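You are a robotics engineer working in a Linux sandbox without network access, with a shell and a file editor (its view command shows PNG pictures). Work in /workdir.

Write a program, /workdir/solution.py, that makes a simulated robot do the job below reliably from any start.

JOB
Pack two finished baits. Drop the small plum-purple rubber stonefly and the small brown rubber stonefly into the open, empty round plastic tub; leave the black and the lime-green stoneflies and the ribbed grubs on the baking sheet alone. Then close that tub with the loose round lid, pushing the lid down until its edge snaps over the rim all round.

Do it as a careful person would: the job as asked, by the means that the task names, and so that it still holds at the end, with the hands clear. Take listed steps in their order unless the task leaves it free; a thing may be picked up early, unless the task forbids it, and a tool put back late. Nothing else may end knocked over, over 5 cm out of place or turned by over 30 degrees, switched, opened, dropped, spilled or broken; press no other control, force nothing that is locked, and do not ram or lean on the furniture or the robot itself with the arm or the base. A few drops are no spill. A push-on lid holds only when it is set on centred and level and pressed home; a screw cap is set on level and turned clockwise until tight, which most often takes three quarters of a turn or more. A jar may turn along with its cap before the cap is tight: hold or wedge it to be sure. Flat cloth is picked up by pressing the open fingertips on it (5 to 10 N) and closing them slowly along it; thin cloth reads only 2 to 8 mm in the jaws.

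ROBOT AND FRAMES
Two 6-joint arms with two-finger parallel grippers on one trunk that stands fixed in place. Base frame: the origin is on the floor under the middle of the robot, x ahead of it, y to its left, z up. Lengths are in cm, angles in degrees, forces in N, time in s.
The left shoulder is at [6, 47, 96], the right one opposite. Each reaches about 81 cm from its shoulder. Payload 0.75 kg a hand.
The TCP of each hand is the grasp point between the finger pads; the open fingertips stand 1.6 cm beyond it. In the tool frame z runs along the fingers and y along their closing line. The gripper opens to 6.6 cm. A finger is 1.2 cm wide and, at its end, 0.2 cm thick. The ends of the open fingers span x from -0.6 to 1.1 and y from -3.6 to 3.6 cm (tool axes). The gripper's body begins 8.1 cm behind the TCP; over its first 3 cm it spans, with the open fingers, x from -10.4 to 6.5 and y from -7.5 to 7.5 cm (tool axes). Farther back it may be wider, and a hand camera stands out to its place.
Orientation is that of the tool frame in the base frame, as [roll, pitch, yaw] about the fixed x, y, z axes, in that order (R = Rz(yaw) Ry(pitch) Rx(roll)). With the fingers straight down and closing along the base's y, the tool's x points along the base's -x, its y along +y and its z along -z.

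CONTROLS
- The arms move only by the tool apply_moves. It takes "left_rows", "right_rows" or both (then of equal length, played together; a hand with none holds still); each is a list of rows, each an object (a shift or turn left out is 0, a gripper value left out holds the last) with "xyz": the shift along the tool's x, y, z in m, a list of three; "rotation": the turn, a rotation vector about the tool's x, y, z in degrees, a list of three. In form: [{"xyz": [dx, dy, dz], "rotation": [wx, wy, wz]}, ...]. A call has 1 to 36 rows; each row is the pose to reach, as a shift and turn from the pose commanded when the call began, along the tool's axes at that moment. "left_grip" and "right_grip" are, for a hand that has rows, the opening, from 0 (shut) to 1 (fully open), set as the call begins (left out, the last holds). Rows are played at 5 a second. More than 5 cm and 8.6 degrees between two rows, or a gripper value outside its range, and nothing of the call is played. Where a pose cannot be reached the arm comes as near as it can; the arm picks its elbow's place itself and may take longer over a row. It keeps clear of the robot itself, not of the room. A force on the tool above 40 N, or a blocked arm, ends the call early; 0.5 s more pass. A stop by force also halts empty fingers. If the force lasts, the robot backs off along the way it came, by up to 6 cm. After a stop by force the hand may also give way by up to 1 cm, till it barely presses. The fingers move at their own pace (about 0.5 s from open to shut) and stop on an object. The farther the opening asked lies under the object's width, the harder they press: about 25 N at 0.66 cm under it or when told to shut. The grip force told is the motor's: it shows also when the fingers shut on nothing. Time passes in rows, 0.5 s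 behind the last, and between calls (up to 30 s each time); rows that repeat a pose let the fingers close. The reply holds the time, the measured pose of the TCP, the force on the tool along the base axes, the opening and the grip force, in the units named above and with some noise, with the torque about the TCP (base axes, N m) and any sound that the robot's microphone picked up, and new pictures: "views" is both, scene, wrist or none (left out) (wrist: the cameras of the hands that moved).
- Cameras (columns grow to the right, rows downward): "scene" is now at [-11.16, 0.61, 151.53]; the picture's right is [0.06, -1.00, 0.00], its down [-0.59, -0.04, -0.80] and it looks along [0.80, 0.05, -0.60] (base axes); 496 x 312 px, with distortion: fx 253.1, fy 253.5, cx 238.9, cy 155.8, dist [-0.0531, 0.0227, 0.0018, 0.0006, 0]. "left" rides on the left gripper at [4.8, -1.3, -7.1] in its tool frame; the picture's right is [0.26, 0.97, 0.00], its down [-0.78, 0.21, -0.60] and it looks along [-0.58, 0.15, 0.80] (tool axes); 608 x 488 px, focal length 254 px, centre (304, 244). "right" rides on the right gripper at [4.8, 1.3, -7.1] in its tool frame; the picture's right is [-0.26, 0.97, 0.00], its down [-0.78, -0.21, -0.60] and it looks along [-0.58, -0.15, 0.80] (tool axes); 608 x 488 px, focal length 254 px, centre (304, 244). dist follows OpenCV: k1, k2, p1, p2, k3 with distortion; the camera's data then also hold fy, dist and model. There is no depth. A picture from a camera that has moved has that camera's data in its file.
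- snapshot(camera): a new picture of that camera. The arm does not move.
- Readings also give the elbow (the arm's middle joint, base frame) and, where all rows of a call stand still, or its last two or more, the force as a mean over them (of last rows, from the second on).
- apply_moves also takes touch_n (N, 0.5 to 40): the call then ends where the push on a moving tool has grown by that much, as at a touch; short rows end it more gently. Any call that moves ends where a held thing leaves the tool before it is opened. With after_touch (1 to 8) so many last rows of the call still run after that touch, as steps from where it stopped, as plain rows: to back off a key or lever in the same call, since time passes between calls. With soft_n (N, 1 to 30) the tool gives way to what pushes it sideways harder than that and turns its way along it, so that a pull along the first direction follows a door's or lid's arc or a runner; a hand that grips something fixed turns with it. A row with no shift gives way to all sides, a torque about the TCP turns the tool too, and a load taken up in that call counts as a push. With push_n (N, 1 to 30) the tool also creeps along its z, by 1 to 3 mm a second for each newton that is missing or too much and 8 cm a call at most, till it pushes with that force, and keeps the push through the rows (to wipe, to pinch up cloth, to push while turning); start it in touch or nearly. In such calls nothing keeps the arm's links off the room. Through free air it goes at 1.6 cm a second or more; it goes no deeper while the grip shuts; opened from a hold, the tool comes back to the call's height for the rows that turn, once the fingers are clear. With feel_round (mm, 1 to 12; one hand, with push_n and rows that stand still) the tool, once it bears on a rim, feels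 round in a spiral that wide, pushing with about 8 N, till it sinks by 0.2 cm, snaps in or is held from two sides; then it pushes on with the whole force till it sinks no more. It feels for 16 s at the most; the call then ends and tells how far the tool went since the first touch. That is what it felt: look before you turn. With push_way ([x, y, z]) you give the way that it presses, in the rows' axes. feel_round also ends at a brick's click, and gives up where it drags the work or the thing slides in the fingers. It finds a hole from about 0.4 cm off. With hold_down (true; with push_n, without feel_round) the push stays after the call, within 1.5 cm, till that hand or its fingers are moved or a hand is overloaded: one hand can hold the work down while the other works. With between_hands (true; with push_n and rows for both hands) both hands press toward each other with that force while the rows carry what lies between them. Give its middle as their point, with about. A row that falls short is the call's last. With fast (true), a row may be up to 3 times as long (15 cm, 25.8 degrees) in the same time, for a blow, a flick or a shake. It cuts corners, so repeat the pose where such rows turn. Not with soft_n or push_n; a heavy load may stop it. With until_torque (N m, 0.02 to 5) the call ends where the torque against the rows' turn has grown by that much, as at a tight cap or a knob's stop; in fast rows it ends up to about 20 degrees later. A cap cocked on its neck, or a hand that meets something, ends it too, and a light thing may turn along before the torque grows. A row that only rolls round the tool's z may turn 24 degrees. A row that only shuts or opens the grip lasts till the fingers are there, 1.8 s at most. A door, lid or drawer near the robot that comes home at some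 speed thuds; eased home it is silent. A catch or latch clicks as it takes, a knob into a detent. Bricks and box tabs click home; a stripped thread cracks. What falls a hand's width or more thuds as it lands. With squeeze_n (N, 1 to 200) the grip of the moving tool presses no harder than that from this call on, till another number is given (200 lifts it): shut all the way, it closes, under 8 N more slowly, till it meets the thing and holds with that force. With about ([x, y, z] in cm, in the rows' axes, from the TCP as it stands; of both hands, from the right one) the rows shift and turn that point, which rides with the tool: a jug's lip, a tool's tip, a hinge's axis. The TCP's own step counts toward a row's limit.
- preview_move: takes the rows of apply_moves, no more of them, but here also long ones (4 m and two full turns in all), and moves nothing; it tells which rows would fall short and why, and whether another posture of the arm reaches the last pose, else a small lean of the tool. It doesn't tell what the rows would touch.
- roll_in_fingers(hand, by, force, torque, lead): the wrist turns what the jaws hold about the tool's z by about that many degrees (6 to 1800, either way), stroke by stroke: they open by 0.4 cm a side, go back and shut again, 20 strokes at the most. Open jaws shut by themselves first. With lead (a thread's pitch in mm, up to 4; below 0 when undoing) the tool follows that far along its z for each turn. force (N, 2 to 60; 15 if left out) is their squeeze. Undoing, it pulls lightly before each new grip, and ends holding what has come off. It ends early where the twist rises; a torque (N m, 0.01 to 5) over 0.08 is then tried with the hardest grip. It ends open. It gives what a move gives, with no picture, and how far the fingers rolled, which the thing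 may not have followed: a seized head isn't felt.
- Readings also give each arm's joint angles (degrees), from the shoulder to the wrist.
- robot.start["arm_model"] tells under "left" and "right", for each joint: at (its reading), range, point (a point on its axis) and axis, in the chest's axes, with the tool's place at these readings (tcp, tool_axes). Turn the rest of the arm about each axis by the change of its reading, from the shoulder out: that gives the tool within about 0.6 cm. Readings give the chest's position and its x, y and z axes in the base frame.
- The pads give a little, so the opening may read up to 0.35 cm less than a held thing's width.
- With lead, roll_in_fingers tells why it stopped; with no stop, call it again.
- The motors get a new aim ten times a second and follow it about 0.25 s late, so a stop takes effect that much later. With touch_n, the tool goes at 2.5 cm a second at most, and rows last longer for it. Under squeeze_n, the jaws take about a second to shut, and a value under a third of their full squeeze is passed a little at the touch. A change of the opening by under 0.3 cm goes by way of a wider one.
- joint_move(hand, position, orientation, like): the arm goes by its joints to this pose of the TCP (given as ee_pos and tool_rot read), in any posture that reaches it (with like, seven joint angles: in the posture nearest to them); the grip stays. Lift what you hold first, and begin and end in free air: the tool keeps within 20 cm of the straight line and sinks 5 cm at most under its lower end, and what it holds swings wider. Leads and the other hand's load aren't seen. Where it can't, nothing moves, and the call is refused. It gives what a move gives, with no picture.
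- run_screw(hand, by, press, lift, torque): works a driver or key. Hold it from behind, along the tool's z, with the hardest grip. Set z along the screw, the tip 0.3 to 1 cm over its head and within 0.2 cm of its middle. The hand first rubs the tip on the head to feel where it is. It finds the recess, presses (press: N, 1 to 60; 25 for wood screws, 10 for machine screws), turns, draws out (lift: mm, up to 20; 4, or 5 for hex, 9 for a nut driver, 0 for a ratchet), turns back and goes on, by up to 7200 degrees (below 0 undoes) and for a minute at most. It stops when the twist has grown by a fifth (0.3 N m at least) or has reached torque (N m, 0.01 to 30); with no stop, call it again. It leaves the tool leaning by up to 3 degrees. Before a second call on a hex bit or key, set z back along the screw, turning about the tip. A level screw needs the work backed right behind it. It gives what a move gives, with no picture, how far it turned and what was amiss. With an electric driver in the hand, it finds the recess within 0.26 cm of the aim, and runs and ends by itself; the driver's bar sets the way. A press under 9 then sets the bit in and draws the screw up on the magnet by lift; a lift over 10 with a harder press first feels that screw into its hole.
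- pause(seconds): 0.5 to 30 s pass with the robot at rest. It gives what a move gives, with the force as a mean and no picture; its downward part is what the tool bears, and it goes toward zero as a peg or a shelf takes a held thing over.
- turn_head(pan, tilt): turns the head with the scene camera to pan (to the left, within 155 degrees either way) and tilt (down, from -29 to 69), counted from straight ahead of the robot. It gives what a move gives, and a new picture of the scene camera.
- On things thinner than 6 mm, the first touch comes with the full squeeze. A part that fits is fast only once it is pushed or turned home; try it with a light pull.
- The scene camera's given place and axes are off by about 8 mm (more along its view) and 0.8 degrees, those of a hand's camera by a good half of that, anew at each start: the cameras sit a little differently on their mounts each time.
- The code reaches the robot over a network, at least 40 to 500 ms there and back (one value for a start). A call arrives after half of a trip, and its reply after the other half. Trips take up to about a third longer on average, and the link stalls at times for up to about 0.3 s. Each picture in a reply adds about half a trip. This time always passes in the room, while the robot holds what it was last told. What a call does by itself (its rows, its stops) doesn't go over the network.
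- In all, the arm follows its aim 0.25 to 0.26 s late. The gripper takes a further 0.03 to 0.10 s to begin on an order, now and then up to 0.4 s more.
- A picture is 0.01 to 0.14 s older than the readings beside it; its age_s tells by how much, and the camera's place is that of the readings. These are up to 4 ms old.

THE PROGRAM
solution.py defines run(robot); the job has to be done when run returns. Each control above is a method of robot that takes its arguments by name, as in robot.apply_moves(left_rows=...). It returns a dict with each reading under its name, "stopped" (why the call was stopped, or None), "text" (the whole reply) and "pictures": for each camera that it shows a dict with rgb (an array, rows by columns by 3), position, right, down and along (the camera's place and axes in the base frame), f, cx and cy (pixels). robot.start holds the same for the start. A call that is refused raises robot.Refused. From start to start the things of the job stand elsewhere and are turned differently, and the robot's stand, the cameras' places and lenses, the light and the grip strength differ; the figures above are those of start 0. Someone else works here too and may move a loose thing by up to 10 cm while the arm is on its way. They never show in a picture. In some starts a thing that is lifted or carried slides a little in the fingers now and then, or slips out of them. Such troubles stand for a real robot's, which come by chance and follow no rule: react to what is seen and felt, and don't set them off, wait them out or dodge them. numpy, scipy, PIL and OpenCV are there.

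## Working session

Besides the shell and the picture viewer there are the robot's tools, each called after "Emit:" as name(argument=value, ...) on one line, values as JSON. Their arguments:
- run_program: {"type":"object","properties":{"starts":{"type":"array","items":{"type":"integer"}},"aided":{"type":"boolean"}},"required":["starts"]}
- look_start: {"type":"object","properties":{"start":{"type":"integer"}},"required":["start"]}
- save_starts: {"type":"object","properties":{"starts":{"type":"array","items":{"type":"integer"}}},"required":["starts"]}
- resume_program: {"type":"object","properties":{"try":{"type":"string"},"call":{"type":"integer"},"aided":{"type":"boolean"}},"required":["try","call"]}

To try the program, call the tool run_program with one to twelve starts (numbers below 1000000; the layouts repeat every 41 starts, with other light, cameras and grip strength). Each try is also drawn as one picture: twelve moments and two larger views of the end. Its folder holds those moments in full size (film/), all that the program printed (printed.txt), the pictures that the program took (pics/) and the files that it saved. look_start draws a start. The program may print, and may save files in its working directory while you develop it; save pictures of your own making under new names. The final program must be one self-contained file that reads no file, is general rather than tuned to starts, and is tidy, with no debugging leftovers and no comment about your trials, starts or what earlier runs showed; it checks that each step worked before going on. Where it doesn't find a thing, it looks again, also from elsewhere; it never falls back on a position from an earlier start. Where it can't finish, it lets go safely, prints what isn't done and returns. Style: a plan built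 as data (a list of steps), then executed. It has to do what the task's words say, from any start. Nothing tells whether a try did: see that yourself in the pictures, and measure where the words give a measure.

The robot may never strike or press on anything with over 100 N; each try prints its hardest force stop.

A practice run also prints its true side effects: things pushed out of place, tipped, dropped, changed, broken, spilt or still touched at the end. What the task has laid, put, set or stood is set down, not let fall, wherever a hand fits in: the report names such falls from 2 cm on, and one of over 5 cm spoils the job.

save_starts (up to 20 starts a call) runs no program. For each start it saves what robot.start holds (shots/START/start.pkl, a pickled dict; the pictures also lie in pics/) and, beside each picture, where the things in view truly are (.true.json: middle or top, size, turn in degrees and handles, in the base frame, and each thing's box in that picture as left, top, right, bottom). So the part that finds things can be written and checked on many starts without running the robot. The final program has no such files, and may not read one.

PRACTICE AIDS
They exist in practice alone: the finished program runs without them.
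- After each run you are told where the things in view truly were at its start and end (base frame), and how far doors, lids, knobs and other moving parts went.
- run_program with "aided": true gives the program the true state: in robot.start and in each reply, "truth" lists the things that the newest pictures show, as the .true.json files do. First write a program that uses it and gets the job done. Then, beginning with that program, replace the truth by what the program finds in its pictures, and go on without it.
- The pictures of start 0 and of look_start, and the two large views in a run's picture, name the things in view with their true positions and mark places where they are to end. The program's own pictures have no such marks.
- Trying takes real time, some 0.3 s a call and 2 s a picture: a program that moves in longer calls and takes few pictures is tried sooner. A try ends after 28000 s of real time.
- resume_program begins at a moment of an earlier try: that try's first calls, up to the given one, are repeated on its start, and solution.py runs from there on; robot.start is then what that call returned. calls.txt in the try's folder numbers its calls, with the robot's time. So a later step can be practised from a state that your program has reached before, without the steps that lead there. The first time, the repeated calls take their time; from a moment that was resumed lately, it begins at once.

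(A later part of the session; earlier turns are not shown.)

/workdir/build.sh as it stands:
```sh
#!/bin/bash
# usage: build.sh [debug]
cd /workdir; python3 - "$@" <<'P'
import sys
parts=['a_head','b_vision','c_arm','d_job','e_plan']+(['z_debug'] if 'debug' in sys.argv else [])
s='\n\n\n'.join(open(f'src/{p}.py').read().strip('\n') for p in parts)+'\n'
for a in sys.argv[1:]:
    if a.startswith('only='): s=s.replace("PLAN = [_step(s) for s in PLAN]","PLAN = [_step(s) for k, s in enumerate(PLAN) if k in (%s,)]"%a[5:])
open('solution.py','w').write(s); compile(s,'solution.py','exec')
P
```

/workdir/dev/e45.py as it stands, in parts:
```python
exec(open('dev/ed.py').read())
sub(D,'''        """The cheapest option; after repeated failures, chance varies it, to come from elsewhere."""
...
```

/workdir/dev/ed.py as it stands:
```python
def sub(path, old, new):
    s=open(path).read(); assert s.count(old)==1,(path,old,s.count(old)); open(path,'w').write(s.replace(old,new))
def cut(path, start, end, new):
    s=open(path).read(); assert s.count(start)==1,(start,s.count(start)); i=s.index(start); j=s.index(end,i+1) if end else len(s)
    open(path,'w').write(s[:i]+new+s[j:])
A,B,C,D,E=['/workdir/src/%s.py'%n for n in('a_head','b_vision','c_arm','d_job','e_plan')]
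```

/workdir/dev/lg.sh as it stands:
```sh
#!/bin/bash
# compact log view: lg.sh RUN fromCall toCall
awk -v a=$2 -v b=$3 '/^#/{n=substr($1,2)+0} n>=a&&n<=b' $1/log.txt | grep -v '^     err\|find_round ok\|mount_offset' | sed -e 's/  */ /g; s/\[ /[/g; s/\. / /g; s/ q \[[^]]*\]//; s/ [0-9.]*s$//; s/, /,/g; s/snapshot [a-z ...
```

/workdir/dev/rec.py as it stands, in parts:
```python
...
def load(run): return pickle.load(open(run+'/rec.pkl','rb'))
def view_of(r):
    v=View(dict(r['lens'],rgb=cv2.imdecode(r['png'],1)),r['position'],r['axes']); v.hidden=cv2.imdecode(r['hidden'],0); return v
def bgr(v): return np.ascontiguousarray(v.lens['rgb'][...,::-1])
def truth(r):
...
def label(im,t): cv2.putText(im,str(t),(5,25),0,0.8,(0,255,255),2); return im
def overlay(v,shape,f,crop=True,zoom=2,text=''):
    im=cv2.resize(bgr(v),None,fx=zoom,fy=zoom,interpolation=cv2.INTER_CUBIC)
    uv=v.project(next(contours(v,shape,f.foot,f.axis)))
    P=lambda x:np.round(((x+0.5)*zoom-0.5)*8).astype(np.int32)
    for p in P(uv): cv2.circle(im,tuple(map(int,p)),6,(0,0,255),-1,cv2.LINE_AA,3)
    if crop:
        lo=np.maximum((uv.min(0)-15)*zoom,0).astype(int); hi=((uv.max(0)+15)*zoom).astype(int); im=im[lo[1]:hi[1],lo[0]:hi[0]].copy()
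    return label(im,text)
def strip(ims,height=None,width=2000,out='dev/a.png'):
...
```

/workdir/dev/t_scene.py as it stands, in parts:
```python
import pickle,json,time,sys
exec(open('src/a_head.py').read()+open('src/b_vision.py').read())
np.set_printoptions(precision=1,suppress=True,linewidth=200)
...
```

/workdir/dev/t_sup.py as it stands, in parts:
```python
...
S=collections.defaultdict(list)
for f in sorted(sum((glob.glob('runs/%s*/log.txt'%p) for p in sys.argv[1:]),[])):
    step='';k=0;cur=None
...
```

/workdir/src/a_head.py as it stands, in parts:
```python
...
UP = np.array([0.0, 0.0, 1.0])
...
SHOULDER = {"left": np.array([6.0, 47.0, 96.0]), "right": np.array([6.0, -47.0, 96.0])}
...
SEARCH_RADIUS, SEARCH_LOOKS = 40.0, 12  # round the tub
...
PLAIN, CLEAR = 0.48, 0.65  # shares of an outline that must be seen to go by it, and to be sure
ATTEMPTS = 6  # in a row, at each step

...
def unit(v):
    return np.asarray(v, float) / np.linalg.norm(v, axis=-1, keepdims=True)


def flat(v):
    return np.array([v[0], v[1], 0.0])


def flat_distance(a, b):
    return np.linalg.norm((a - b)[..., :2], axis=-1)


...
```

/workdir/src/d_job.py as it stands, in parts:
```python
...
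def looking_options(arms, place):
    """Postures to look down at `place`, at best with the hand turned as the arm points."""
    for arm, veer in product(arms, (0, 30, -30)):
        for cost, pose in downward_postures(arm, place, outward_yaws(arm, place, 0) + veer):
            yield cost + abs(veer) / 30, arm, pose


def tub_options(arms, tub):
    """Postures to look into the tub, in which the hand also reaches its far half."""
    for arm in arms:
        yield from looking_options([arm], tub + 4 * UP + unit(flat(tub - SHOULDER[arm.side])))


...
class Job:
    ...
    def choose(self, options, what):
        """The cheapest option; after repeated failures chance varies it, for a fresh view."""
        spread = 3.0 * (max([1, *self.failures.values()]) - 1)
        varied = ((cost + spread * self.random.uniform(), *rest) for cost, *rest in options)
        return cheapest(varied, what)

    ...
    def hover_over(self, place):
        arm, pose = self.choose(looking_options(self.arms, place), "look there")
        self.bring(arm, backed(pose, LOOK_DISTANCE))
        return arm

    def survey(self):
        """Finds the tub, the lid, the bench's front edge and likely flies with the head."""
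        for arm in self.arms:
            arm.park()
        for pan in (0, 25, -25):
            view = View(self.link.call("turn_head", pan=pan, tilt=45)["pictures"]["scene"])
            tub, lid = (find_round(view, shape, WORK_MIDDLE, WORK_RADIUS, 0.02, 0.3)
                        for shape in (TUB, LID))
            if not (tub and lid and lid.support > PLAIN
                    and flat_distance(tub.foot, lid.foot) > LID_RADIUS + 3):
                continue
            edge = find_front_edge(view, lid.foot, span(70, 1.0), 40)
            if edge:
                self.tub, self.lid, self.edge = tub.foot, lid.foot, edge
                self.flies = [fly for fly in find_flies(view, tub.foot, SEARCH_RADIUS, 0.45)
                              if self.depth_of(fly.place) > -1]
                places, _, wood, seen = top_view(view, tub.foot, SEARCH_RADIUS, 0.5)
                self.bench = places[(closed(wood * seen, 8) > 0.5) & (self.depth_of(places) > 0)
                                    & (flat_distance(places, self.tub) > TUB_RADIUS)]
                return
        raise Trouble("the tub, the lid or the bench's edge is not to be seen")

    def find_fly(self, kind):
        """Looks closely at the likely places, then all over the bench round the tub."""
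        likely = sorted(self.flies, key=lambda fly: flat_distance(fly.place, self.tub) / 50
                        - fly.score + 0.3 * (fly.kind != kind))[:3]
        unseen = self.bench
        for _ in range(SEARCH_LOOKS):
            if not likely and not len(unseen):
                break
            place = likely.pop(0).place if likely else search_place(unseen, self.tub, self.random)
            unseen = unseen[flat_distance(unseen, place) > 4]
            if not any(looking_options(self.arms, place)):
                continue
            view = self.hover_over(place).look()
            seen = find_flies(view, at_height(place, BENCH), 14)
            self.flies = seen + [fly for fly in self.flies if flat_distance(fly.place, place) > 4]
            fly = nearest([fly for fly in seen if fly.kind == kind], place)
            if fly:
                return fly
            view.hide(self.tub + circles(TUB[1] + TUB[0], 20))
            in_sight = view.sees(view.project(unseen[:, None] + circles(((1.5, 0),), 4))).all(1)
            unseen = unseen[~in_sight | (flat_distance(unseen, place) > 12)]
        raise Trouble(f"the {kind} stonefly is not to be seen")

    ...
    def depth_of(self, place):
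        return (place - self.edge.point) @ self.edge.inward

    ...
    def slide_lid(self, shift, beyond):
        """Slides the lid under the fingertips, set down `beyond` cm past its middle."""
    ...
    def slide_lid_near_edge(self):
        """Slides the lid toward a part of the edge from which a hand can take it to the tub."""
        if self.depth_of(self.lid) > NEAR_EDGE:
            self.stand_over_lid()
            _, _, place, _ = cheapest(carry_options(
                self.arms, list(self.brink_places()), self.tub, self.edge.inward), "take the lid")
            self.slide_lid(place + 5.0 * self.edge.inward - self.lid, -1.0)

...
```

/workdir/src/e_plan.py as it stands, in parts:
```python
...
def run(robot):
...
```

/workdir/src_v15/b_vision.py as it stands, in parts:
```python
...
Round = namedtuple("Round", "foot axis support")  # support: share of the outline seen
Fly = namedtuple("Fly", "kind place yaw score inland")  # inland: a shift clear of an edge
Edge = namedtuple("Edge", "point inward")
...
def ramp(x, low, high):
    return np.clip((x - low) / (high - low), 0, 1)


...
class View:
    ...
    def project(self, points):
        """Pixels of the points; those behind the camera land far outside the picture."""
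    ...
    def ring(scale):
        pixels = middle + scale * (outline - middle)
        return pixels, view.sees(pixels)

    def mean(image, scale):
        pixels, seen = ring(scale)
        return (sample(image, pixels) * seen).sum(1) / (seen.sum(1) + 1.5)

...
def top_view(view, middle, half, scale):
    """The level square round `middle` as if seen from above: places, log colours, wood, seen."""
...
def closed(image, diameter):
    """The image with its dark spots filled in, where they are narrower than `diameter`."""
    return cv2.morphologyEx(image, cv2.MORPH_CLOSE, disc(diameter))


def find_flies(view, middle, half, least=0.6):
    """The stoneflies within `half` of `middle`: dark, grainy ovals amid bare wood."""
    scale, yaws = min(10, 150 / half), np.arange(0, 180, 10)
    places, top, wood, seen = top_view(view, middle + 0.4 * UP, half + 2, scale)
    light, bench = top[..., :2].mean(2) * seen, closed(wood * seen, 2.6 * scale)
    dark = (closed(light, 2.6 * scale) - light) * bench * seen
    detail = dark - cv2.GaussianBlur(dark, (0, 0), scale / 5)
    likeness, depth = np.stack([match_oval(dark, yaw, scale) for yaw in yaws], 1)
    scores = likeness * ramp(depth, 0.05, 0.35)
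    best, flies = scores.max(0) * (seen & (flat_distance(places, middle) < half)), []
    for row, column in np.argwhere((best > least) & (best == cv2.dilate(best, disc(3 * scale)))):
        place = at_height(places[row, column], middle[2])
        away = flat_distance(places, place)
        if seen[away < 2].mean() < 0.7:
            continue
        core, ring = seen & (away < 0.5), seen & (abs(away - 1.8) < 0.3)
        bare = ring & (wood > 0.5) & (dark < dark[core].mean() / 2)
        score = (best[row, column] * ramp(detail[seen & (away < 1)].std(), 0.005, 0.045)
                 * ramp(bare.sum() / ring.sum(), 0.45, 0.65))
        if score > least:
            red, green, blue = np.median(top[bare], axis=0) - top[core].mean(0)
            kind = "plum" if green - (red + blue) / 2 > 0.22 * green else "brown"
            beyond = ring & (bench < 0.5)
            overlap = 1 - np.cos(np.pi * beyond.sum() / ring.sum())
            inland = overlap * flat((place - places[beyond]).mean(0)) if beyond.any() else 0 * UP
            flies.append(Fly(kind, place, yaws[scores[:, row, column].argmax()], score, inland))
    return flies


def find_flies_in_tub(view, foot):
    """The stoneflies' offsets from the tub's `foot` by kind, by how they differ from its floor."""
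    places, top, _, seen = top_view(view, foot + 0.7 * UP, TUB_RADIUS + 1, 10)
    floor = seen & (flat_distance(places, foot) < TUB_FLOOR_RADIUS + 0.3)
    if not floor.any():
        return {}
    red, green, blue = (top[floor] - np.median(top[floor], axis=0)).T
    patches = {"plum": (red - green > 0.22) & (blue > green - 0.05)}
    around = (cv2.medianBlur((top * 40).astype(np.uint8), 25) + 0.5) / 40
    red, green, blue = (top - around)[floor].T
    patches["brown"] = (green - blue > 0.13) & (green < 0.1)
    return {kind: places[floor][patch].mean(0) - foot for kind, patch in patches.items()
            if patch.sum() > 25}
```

```bash
cd /workdir; python3 dev/sum.py runs/074* | cut -c1-170; grep -n "turn_head" -A4 runs/074_start246/log.txt | cut -c1-170 | head -24; grep -A4 "turn_head" runs/073_start205/log.txt | cut -c1-170;  W=130 dev/lg.sh runs/073_start205 60 80 | sed 's/pl\[[^]]*\] y[-0-9]* //; s/br\[[^]]*\] y[-0-9]* //' | sed -n '/near the edge/,$p' | head -14
```

```text
074_start221 t280 op0.75 0.0,0.0,2.7/0 m1.8 [-0.5 -0.5] stray [-1.2 0.6] SNAP P done
074_start222 t283 op0.77 -0.1,-0.2,2.7/0 m1.3 [-0.5 -0.5] stray [-0.7 0.2] P SNAP done
074_start224 t268 op0.69 0.0,0.0,2.7/0 m1.4 [0.2 -1.1] stray [-1. 0.7] SNAP P done
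074_start225 t292 <pick up the br: the jaws did not shut on the brown stonefly> op0.73 0.0,0.0,2.7/0 m1.3 [-1. 0.2] stray [-0.5 0.2] SNAP P done
074_start226 t296 op0.75 0.0,0.0,2.7/0 m0.9 [-1.1 -0.2] stray [-0.3 0.6] SNAP P done
074_start227 t323 <pick up the br: the brown stonefly is no longer where it was> op0.7 0.0,0.0,2.7/0 m0.6 [-0.2 -1.1] stray [-0.5 0.3] SNAP P done
074_start230 t301 <pick up the pl: the plum stonefly is no longer where it was> op0.74 0.0,0.0,2.7/0 m1.4 [0.5 -1.6] stray [-1. 0.9] SNAP P done
074_start231 t282 op0.78 -0.2,0.2,2.7/0 m0.5 [-1. 0.2] stray [-0.5 0.2] P SNAP done
074_start232 t274 op0.78 0.0,0.0,2.7/0 m0.7 [-0.4 0.1] stray [-0.5 -0.1] SNAP P done
074_start234 t305 op0.78 0.0,0.0,2.7/0 m1.3 [-0.4 -0.7] stray [-0.8 0.8] SNAP P done
074_start246 t281 <pick up the pl: the plum stonefly is no longer where it was> <pick up the pl: the plum stonefly is no longer where it was> <slide the lid : no posture 
074_start262 t266 op0.76 -0.1,0.0,2.7/0 m2.0 [-0.3 -0.6] stray [-1.2 0.4] SNAP P done
10:#7 turn_head None pl[54.7, 14.6, 94.3] y140 tub[46.1, 1.4, 97.0] t0 br[36.6, 15.2, 94.3] y14
11-    fit_round [47.57  1.34 94.  ] axis [-0.1  0. ] sup 0.87 0.3s
12-    find_round ok 0.6s
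13-    fit_round [70.94 -9.31 94.  ] axis [-0.1  0. ] sup 0.88 0.3s
14-    find_round ok 0.6s
--
51:#19 turn_head None tub[46.1, 1.4, 97.0] t0
52-    fit_round [47.56  1.32 94.  ] axis [-0.1  0. ] sup 0.87 0.3s
53-    find_round ok 0.7s
54-    fit_round [70.88 -9.31 94.  ] axis [-0.1  0. ] sup 0.91 0.3s
55-    find_round ok 0.6s
--
90:#31 turn_head None tub[46.1, 1.4, 97.0] t0
91-    fit_round [47.57  1.32 94.  ] axis [-0.1  0. ] sup 0.87 0.2s
92-    find_round ok 0.7s
93-    fit_round [70.92 -9.32 94.  ] axis [-0.1  0. ] sup 0.87 0.3s
94-    find_round ok 0.5s
--
222:#96 turn_head None pl[48.1, 2.6, 94.7] y129 tub[45.9, 3.4, 97.0] t0 br[46.6, 3.1, 94.7] y-50
223-    fit_round [47.33  3.26 94.  ] axis [-0.1  0. ] sup 0.88 0.3s
224-    find_round ok 0.8s
225-    fit_round [70.95 -9.33 94.  ] axis [-0.1  0.1] sup 0.89 0.2s
226-    find_round ok 0.5s
--
#5 turn_head None pl[54.7, 14.6, 94.3] y140 tub[46.1, 1.4, 97.0] t0 br[36.6, 15.2, 94.3] y14
    fit_round [45.78  0.34 94.  ] axis [-0.  0.] sup 0.88 0.3s
    find_round ok 0.8s
    fit_round [ 68.58 -10.21  94.  ] axis [-0.1  0.1] sup 0.88 0.3s
    find_round ok 0.7s
== slide the lid near the edge
#68 l r21 tip [29.85 47.14 116.33] op 6.58
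#69 r r22 tip [61.5 -14.48 101.08] op 6.6
#70 S tub[46.4,2.8,97.0] t0 lid[68.6,-9.2,94.6] t0
 fit [68.5 -8.89 93.28] axis [0.5 1.7] sup 1.00
#71 r r18 tip [63.82 -11.7 100.11] op 6.6
#72 r r2 right 0.39 tip [63.84 -11.71 100.11] op 2.61
#73 r r6 tip [68.47 -9.14 97.01] op 2.61
#74 r r13 push_n: 6 tip [68.81 -9 95.93] op 2.52 [9.7,6.8,10.8]
#75 r r22 push_n: 6 tip [61.8 -15.83 95.92] op 2.37 [14.2,6.9,10.8]
#76 r r3 tip [61.47 -16.23 95.94] op 2.5
#77 r r2 tip [61.27 -16.41 96.01] op 2.58
#78 r r2 tip [61.3 -16.41 97.33] op 2.59
#79 r r1 tip [61.39 -16.39 97.97] op 2.59
```

```bash
cd /workdir; python3 - <<'E'
import sys; sys.path.insert(0,'dev')
from rec import *
R=load('runs/074_start246'); ims=[]
for r in R:
    if r['f']=='fit_round' and r['n']==5:
        v=view_of(r); ims.append(overlay(v,r['args'][0],Round(*r['out']),crop=False,zoom=2,text='%.2f'%r['out'][2]))
strip(ims[:2])
E
```

```text
Traceback (most recent call last):
  File "<stdin>", line 7, in <module>
  File "/workdir/dev/rec.py", line 34, in strip
    H=max(i.shape[0] for i in ims); rows=[[]]
ValueError: max() iterable argument is empty
```

View /workdir/dev/a.png

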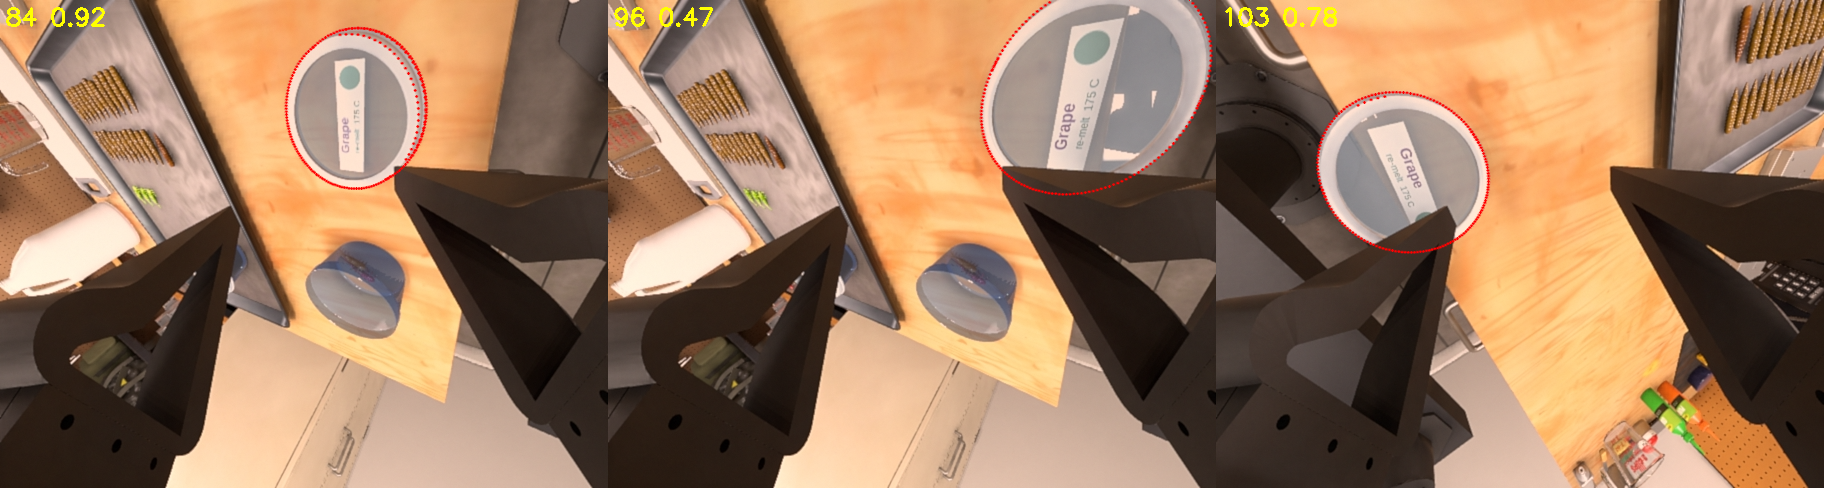

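```bash
cd /workdir; W=190 dev/lg.sh runs/074_start246 7 45 | sed 's/tub\[[^]]*\] t[-0-9]* //' | grep -v "^ fit\|^==\|front_edge" | head -64
```

```text
#7 turn_head None pl[54.7,14.6,94.3] y140 br[36.6,15.2,94.3] y14
 ff [brown [29 5.2] y0 s0.74,brown [32.2 -17.7] y140 s0.64,brown [33 15.3] y50 s0.49,brown [37.8 15.1] y20 s0.57,brown [50.9 -20.4] y160 s0.77,brown [55.4 40.4] y40 s0.83,brown [58.6 -22.8] 
#8 l r22 tip [44.54 4.73 106.55] op 6.61
#9 S pl[54.7,14.6,94.3] y140 lid[68.6,-9.2,94.6] t0
 ff_in_tub 
#10 l r10 tip [37.98 15.07 105.35] op 6.61
#11 S pl[54.7,14.6,94.3] y140 br[36.6,15.2,94.3] y14 lid[68.6,-9.2,94.6] t0
 ff [brown [37.8 17.3] y20 s0.86]
#12 l r5 tip [33.03 15.49 104.94] op 6.61
#13 S br[36.6,15.2,94.3] y14 lid[68.6,-9.2,94.6] t0
 ff [brown [33.8 17.5] y30 s0.71,brown [37.1 20.3] y40 s0.83,brown [37.9 16.9] y10 s0.85]
#14 l r17 tip [54.33 40.43 105.19] op 6.61
#15 S tub[46.1,1.4,97.0] t0
 ff [plum [51.5 38.2] y40 s0.89,brown [56.4 40.7] y40 s0.70,brown [60.7 44.3] y30 s0.78]
#16 l r11 tip [51.36 38.29 104.98] op 6.61
#17 S tub[46.1,1.4,97.0] t0
 ff []
!! TROUBLE the plum stonefly is no longer where it was
#18 l r14 tip [29.95 47.17 115.91] op 6.61
#19 turn_head None tub[46.1,1.4,97.0] t0
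 ff [brown [28.8 5.2] y10 s0.67,brown [32.2 -17.7] y140 s0.69,brown [33 15.3] y50 s0.50,brown [38.1 15.1] y20 s0.56,brown [50.9 -20.4] y160 s0.75,brown [55.7 40.4] y40 s0.83,brown [58.6 -22.
#20 l r22 tip [44.44 5.09 106.27] op 6.61
#21 S pl[54.7,14.6,94.3] y140 lid[68.6,-9.2,94.6] t0
 ff_in_tub 
#22 l r9 tip [38.31 15.05 104.96] op 6.61
#23 S pl[54.7,14.6,94.3] y140 br[36.6,15.2,94.3] y14 lid[68.6,-9.2,94.6] t0
 ff [brown [37.8 17.3] y20 s0.87]
#24 l r6 tip [33.04 15.36 105.01] op 6.61
#25 S br[36.6,15.2,94.3] y14 lid[68.6,-9.2,94.6] t0
 ff [brown [33.8 17.5] y30 s0.71,brown [37.2 20.3] y40 s0.84,brown [37.9 16.9] y10 s0.85]
#26 l r17 tip [54.6 40.51 105.11] op 6.61
#27 S tub[46.1,1.4,97.0] t0
 ff [plum [51.7 38.3] y40 s0.90,brown [56.7 40.9] y40 s0.71,brown [60.9 44.4] y30 s0.79]
#28 l r11 tip [51.56 38.34 104.9 ] op 6.61
#29 S tub[46.1,1.4,97.0] t0
 ff []
!! TROUBLE the plum stonefly is no longer where it was
#30 l r14 tip [29.99 47.07 115.88] op 6.61
#31 turn_head None tub[46.1,1.4,97.0] t0
 ff [brown [28.8 5.2] y10 s0.68,brown [32.2 -17.7] y140 s0.67,brown [33 15.3] y50 s0.50,brown [38.1 15.1] y20 s0.57,brown [50.9 -20.4] y160 s0.75,brown [55.7 40.4] y40 s0.83,brown [56 14.8] 
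#32 l r21 tip [43.52 5.93 105.23] op 6.61
#33 S pl[54.7,14.6,94.3] y140 lid[68.6,-9.2,94.6] t0
 ff_in_tub 
#34 l r11 tip [38.09 15.08 105.03] op 6.61
#35 S pl[54.7,14.6,94.3] y140 br[36.6,15.2,94.3] y14 lid[68.6,-9.2,94.6] t0
 ff [brown [37.8 17.3] y20 s0.85]
#36 l r9 tip [52.91 16.59 104.47] op 6.61
#37 S pl[54.7,14.6,94.3] y140 lid[68.6,-9.2,94.6] t0
 ff [plum [54.4 16.7] y130 s0.86]
#38 l r6 tip [51.92 19.74 104.35] op 6.61
#39 S pl[54.7,14.6,94.3] y140 lid[68.6,-9.2,94.6] t0
 ff [plum [53.8 17.1] y130 s0.86]
#40 l r2 left 0.45 tip [51.9 19.76 104.38] op 2.99
#41 l r7 tip [53.94 16.98 96.9 ] op 2.99
#42 S pl[54.7,14.6,94.3] y140 lid[68.6,-9.2,94.6] t0
 ff [plum [53.7 16.5] y130 s0.86]
#43 l r4 tip [53.75 16.31 95.21] op 2.99
#44 l r13 push_n: 6 tip [53.75 16.28 93.69] op 2.98 [2.5,-0.8,13.4]
#45 l r3 tip [53.48 16.33 94.26] op 3.02
```

```bash
cd /workdir; n=$(grep -n "jaws did not" runs/074_start225/log.txt | head -1 | cut -d: -f1); head -$n runs/074_start225/log.txt | tail -24 | grep -v "^     err" | cut -c1-170; sed -n "$n,\$p" runs/074_start225/log.txt | grep -m2 "snapshot\|turn_head" | cut -c1-150
```

```text
    fit_round [31.12 10.44 93.96] axis [-0.5 -1.2] sup 0.95 0.3s
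    find_round ok 0.3s
    find_flies_in_tub {'plum': '[0.4 0.  0.7]'} 0.0s
== pick up the brown stonefly
#34 t63 l r11  tip [ 39.52  26.97 105.12] op 6.56  q [-31.   7.  80.   0.  93.  -0.]
#35 snapshot left pl[31.4, 9.8, 94.7] y123 tub[30.8, 10.0, 97.0] t0 br[41.6, 28.6, 94.3] y90 lid[42.0, -5.0, 94.6] t0
    find_flies ['brown [41.5 29.5] y100 s0.80'] 1.0s
#36 t68 l r12  tip [ 41.52  29.48 105.02] op 6.56  q [-27.   8.  79.  -0.  93.  53.]
#37 snapshot left pl[31.4, 9.8, 94.7] y123 tub[30.8, 10.0, 97.0] t0 br[41.6, 28.6, 94.3] y90 lid[42.0, -5.0, 94.6] t0
    find_flies ['brown [41.7 29.7] y90 s0.80'] 0.2s
#38 t70 l r2 {'left_grip': 0.4545454545454546} tip [ 41.6   29.57 105.03] op 2.95  q [-26.   8.  79.  -0.  93.  54.]
#39 t72 l r7  tip [41.74 29.96 97.07] op 2.95  q [-26.   9.  93.   0.  78.  54.]
#40 snapshot left pl[31.4, 9.8, 94.7] y123 tub[30.8, 10.0, 97.0] t0 br[41.6, 28.6, 94.3] y90 lid[42.0, -5.0, 94.6] t0
    find_flies ['brown [41.6 29.5] y100 s0.74'] 0.1s
#41 t73 l r4  tip [41.65 29.56 95.12] op 2.95  q [-27.  10.  95.   0.  75.  53.]
#42 t76 l r13 {'push_n': 6} tip [41.69 29.53 93.99] op 2.9 [5.7, -2.5, 16.8] q [-27.  10.  97.   0.  73.  53.]
#43 t78 l r2  tip [41.68 29.53 93.99] op 2.92  q [-27.  10.  97.   0.  73.  53.]
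#44 t80 l r2 {'left_grip': 0.0} tip [41.89 29.58 93.99] op 0.0  q [-27.  10.  97.   0.  72.  53.]
#45 t81 l r2 {'left_grip': 0.44242424242424244} tip [41.56 29.51 93.99] op 2.8  q [-27.  10.  97.   0.  73.  53.]
!! TROUBLE the jaws did not shut on the brown stonefly
#50 turn_head None pl[31.4, 9.8, 94.7] y123 tub[30.8, 10.0, 97.0] t0 br[38.2, 23.7, 94.3] y44
#53 snapshot left pl[31.4, 9.8, 94.7] y123 tub[30.8, 10.0, 97.0] t0 br[38.2, 23.7, 94.3] y44 lid[42.0, -5.0, 94.6] t0
```

```bash
cd /workdir; python3 - <<'E'
import sys; sys.path.insert(0,'dev')
from rec import *
R=load('runs/074_start246'); ims=[]
for r in R:
    if r['f']=='find_flies' and r['n'] in (7,13,15):
        v=view_of(r); z=2 if r['n']==7 else 1; im=cv2.resize(bgr(v),None,fx=z,fy=z,interpolation=cv2.INTER_CUBIC)
        for f in find_flies(v,*r['args']):
            p=(v.project(f.place+0.4*UP)*z).astype(int); cv2.circle(im,tuple(map(int,p)),14,(255,0,255) if f.kind=='plum' else (0,255,0),1); cv2.putText(im,'%.2f'%f.score,(int(p[0])+12,int(p[1])),0,0.45,(255,255,255),1)
        ims.append(label(im,r['n']))
strip(ims,height=488)
E
```

```text
(no output)
```

View /workdir/dev/a.png

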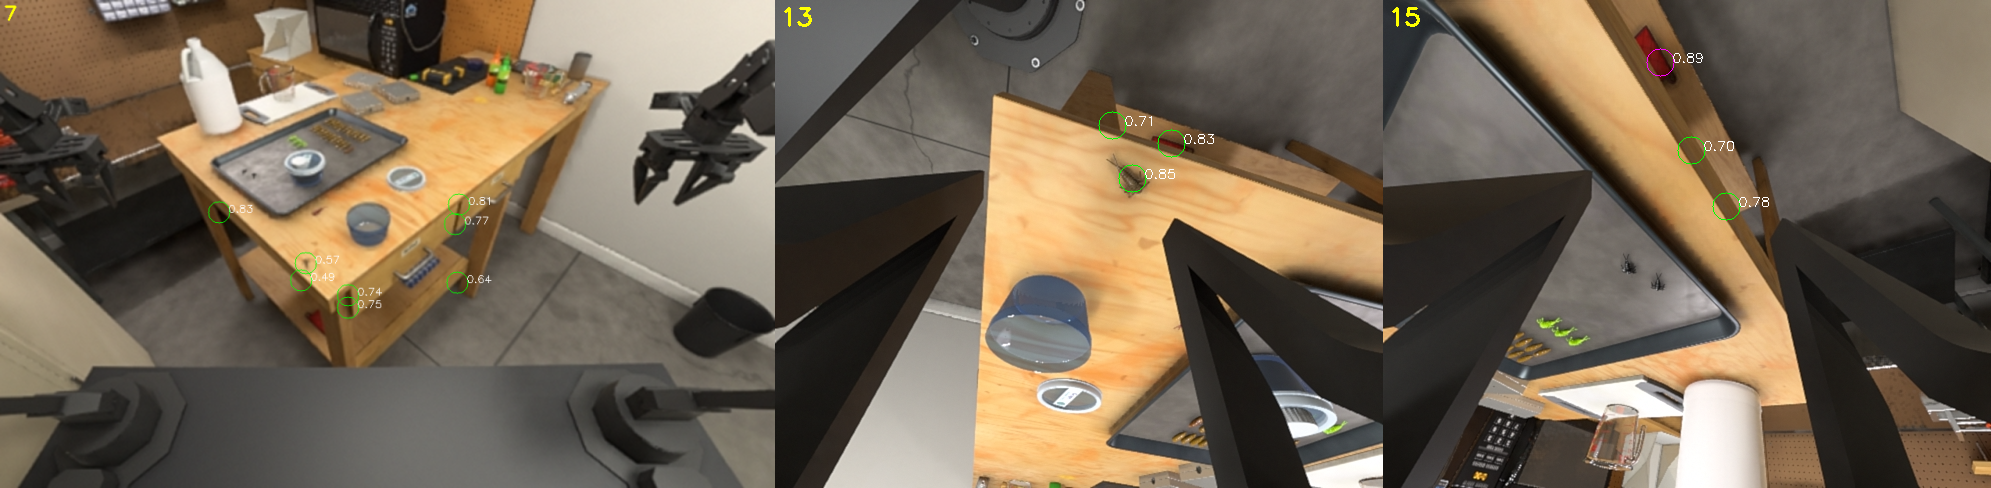

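```bash
cd /workdir; cat > dev/t_lit.py <<'E'
import sys,glob; sys.path.insert(0,'dev')
from rec import *
import rec
src=open('src/b_vision.py').read(); s=src[src.index('def find_flies(view'):src.index('def find_flies_in_tub')]
s=s.replace('flies.append(Fly(kind, place, yaws[scores[:, row, column].argmax()], score, inland))','flies.append((kind, place, score, np.exp(np.percentile(top[ring][:,0],[25,50,75]))/view.wood_value))').replace('def find_flies(','def ff2(')
exec(s,rec.__dict__)
def one(run):
    out=[]; last={}
    for r in load(run):
        T=truth(r); last.update({k:np.array(T[k]['centre']) for k in('plum','brown') if k in T})
        if r['f']!='find_flies': continue
        v=view_of(r); head=v.value.shape[0]<400
        for kind,place,score,lit in rec.ff2(v,*r['args']):
            d=min([flat_distance(place,p) for p in last.values()],default=99)
            if place[0]>20: out.append((run[5:],r['n'],head,d,kind,place[:2].round(1),round(score,2),lit.round(2)))
    return out
from multiprocessing import Pool
with Pool(2) as p: Rr=sum(p.map(one,sorted(sum((glob.glob('runs/%s*'%k) for k in sys.argv[1:]),[]))),[])
pickle.dump(Rr,open('/tmp/lit.pkl','wb'))
for head in (False,True):
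    for true in (True,False):
        X=np.array([r[-1] for r in Rr if r[2]==head and (r[3]<3.0)==true])
        print('head' if head else 'hand','true' if true else 'false',len(X)); print(np.percentile(X,[0,1,5,25,50,75,95,100],axis=0).T)
print(*sorted([r for r in Rr if not r[2] and r[3]<3],key=lambda r:r[-1][2])[:6],sep='\n')
print(*sorted([r for r in Rr if not r[2] and r[3]>=3],key=lambda r:-r[-1][2])[:14],sep='\n')
E
time python3 dev/t_lit.py 066 067 070 072 073 074 2>&1 | sed 's/np.float64//g; s/array//g' | cut -c1-150
```

```text
hand true 336
[[0.33 0.46 0.63 0.79 0.85 0.91 0.97 1.03]
 [0.59 0.69 0.76 0.86 0.91 0.96 1.01 1.05]
 [0.65 0.75 0.83 0.9  0.95 0.99 1.04 1.08]]
hand false 12
[[0.33 0.33 0.34 0.35 0.47 0.54 0.58 0.6 ]
 [0.48 0.48 0.49 0.58 0.67 0.76 0.77 0.78]
 [0.55 0.55 0.57 0.82 0.85 0.98 1.01 1.02]]
head true 102
[[0.76 0.83 0.9  0.99 1.03 1.06 1.13 1.18]
 [0.9  0.91 0.95 1.03 1.07 1.09 1.16 1.21]
 [0.95 0.98 1.03 1.06 1.09 1.11 1.19 1.23]]
head false 355
[[0.25 0.28 0.4  0.49 0.56 0.65 0.78 1.07]
 [0.4  0.41 0.44 0.57 0.68 0.76 0.9  1.15]
 [0.46 0.49 0.53 0.63 0.74 0.81 1.05 1.18]]
('070_start134', 14, False, (1.7619183503726965), 'plum', ([50.1, 26.2]), (0.72), ([0.47, 0.59, 0.65]))
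('073_start216', 14, False, (1.8532088923704095), 'brown', ([50.3, 26.3]), (0.67), ([0.52, 0.67, 0.72]))
('074_start262', 40, False, (0.42378466130023057), 'brown', ([55.2, 41.2]), (0.84), ([0.46, 0.7 , 0.74]))
('074_start226', 19, False, (1.4361437970883226), 'plum', ([45.5, -6.4]), (0.86), ([0.6 , 0.69, 0.75]))
('074_start226', 22, False, (0.5192779708310385), 'plum', ([45. , -5.6]), (0.8), ([0.63, 0.67, 0.75]))
('074_start226', 48, False, (0.867276544679305), 'brown', ([31.3,  9.3]), (0.81), ([0.67, 0.7 , 0.77]))
('074_start246', 27, False, (30.426900525961244), 'brown', ([60.9, 44.4]), (0.79), ([0.53, 0.76, 1.02]))
('074_start246', 15, False, (30.310289892255707), 'brown', ([60.7, 44.3]), (0.78), ([0.52, 0.76, 1.01]))
('074_start246', 15, False, (26.160450020301912), 'brown', ([56.4, 40.7]), (0.7), ([0.56, 0.69, 0.98]))
('074_start246', 27, False, (26.364766358378862), 'brown', ([56.7, 40.9]), (0.71), ([0.6 , 0.69, 0.98]))
('074_start226', 15, False, (41.58486336418235), 'brown', ([ 76.1, -32.6]), (0.73), ([0.56, 0.78, 0.89]))
('072_start192', 15, False, (3.945553185615786), 'brown', ([51.5, 18.1]), (0.62), ([0.53, 0.76, 0.85]))
('074_start246', 25, False, (5.161040642335407), 'brown', ([37.2, 20.3]), (0.84), ([0.33, 0.59, 0.85]))
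('074_start246', 25, False, (3.6137066397894793), 'brown', ([33.8, 17.5]), (0.71), ([0.35, 0.64, 0.83]))
('074_start246', 13, False, (3.6165287121172396), 'brown', ([33.8, 17.5]), (0.71), ([0.35, 0.63, 0.82]))
('074_start246', 13, False, (5.164128045102874), 'brown', ([37.1, 20.3]), (0.83), ([0.34, 0.57, 0.82]))
('074_start246', 27, False, (23.878420196296045), 'plum', ([51.7, 38.3]), (0.9), ([0.42, 0.49, 0.58]))
('074_start246', 15, False, (23.813303505271453), 'plum', ([51.5, 38.2]), (0.89), ([0.43, 0.48, 0.55]))
real	2m6.244s
user	3m33.646s
sys	0m11.515s
```

```bash
cd /workdir; cp -r src src_v16; cat > dev/e46.py <<'E'
exec(open('dev/ed.py').read())
sub(B,'''def find_flies(view, middle, half, least=0.6):
    """The stoneflies within `half` of `middle`: dark, grainy ovals amid bare wood."""
''','''def find_flies(view, middle, half, least=0.6, lit=0.6):
    """The stoneflies within `half` of `middle`: dark, grainy ovals amid bare wood.

    That wood must be `lit` like the bench's top; its legs, rails and shelf are darker.
    """
''')
sub(B,'''                 * ramp(bare.sum() / ring.sum(), 0.45, 0.65))
''','''                 * ramp(bare.sum() / ring.sum(), 0.45, 0.65)
                 * ramp(np.exp(np.median(top[ring, 0])) / view.wood_value, lit - 0.12, lit))
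''')
sub(B,'if seen[away < 2].mean() < 0.7:','if seen[away < 2].mean() < 0.7:')
sub(D,'''find_flies(view, tub.foot, SEARCH_RADIUS, 0.45)
''','''find_flies(view, tub.foot, SEARCH_RADIUS, 0.45, LIT)
''')
sub(D,'''                places, _, wood, seen = top_view(view, tub.foot, SEARCH_RADIUS, 0.5)
                self.bench = places[(closed(wood * seen, 8) > 0.5) & (self.depth_of(places) > 0)
''','''                places, top, wood, seen = top_view(view, tub.foot, SEARCH_RADIUS, 0.5)
                wood *= seen & (np.exp(top[..., 0]) > LIT * view.wood_value)
                self.bench = places[(closed(wood, 8) > 0.5) & (self.depth_of(places) > 0)
''')
sub(A,'''ATTEMPTS =''','''LIT = 0.85  # how bright the bench's top is at least, seen from the head, as a share of the usual
ATTEMPTS =''')
sub(D,'''def tub_options(arms, tub):''','''def hover_options(arms, place):
    """Postures to look at `place`; one that seems just out of reach is seen from short of it."""
    return list(looking_options(arms, place)) or [
        option for arm in arms
        for option in looking_options([arm], place - 4 * unit(flat(place - SHOULDER[arm.side])))]


def tub_options(arms, tub):''')
sub(D,'self.choose(looking_options(self.arms, place), "look there")','self.choose(hover_options(self.arms, place), "look there")')
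sub(D,'if not any(looking_options(self.arms, place)):','if not hover_options(self.arms, place):')
sub(D,'self.slide_lid(place + 5.0 * self.edge.inward - self.lid, -1.0)','self.slide_lid(place + 5.0 * self.edge.inward - self.lid, -2.0)')
E
python3 dev/e46.py; ./build.sh; python3 dev/lint.py
cat > dev/t_bench.py <<'E'
import sys,glob; sys.path.insert(0,'dev')
from rec import *
ims=[]
for run in sys.argv[1:]:
    R=load(run); r=[r for r in R if r['f']=='find_flies'][0]; e=[r for r in R if r['f']=='find_front_edge'][0]; edge=Edge(*e['out']); v=view_of(r); tub=r['args'][0]
    im=cv2.resize(bgr(v),None,fx=2,fy=2,interpolation=cv2.INTER_CUBIC)
    places, top, wood, seen = top_view(v, tub, SEARCH_RADIUS, 0.5); ok=((places-edge.point)@edge.inward>0)
    old=(closed(wood*seen,8)>0.5)&ok; wood *= seen & (np.exp(top[..., 0]) > LIT * v.wood_value); new=(closed(wood,8)>0.5)&ok
    for m,c in((old&~new,(0,0,255)),(new,(255,0,0))):
        for p in v.project(places[m]): cv2.circle(im,tuple((2*p).astype(int)),1,c,-1)
    for f in find_flies(v,tub,SEARCH_RADIUS,0.45,LIT): cv2.circle(im,tuple((2*v.project(f.place+0.4*UP)).astype(int)),12,(0,255,0),1)
    ims.append(label(im[100:520,180:780].copy(),run[-3:]))
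strip(ims,width=1800)
E
python3 dev/t_bench.py runs/074_start246 runs/073_start205 runs/074_start262 runs/074_start226 runs/072_start172 runs/072_start174
```

```text
1500 lines
```

View /workdir/dev/a.png

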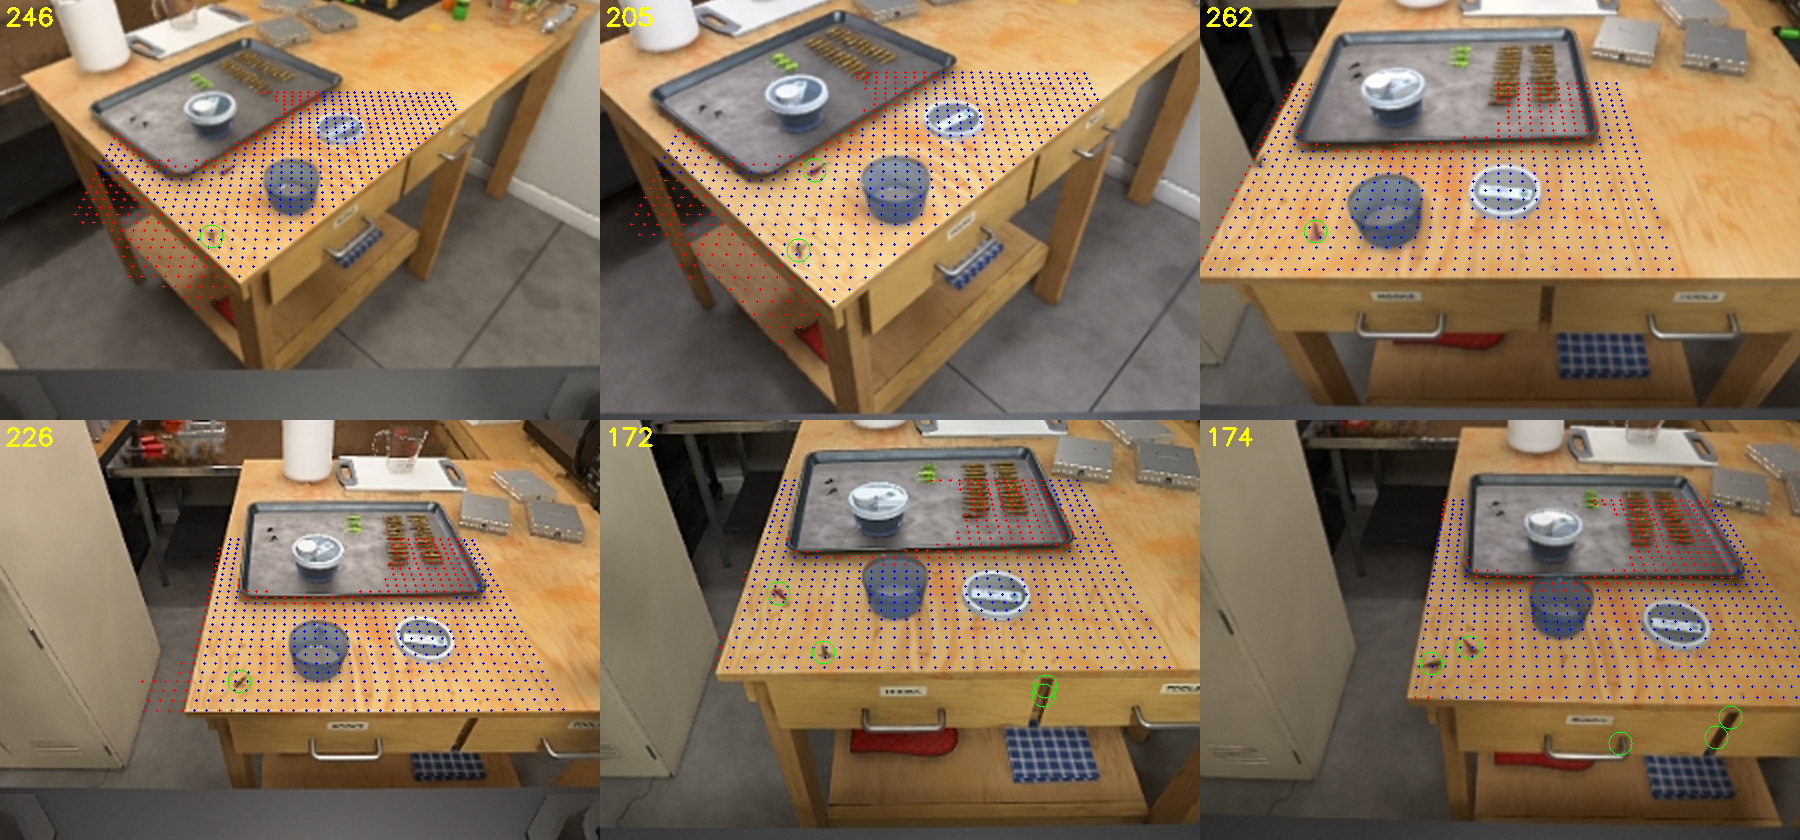

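```bash
cd /workdir; ./build.sh; python3 dev/lint.py; ./build.sh debug; grep -n "LIT\|hover_options" src/*.py | cut -c1-130
```

```text
1500 lines
src/a_head.py:65:LIT = 0.85  # how bright the bench's top is at least, seen from the head, as a share of the usual
src/d_job.py:43:def hover_options(arms, place):
src/d_job.py:274:        arm, pose = self.choose(hover_options(self.arms, place), "look there")
src/d_job.py:292:                self.flies = [fly for fly in find_flies(view, tub.foot, SEARCH_RADIUS, 0.45, LIT)
src/d_job.py:295:                wood *= seen & (np.exp(top[..., 0]) > LIT * view.wood_value)
src/d_job.py:311:            if not hover_options(self.arms, place):
```

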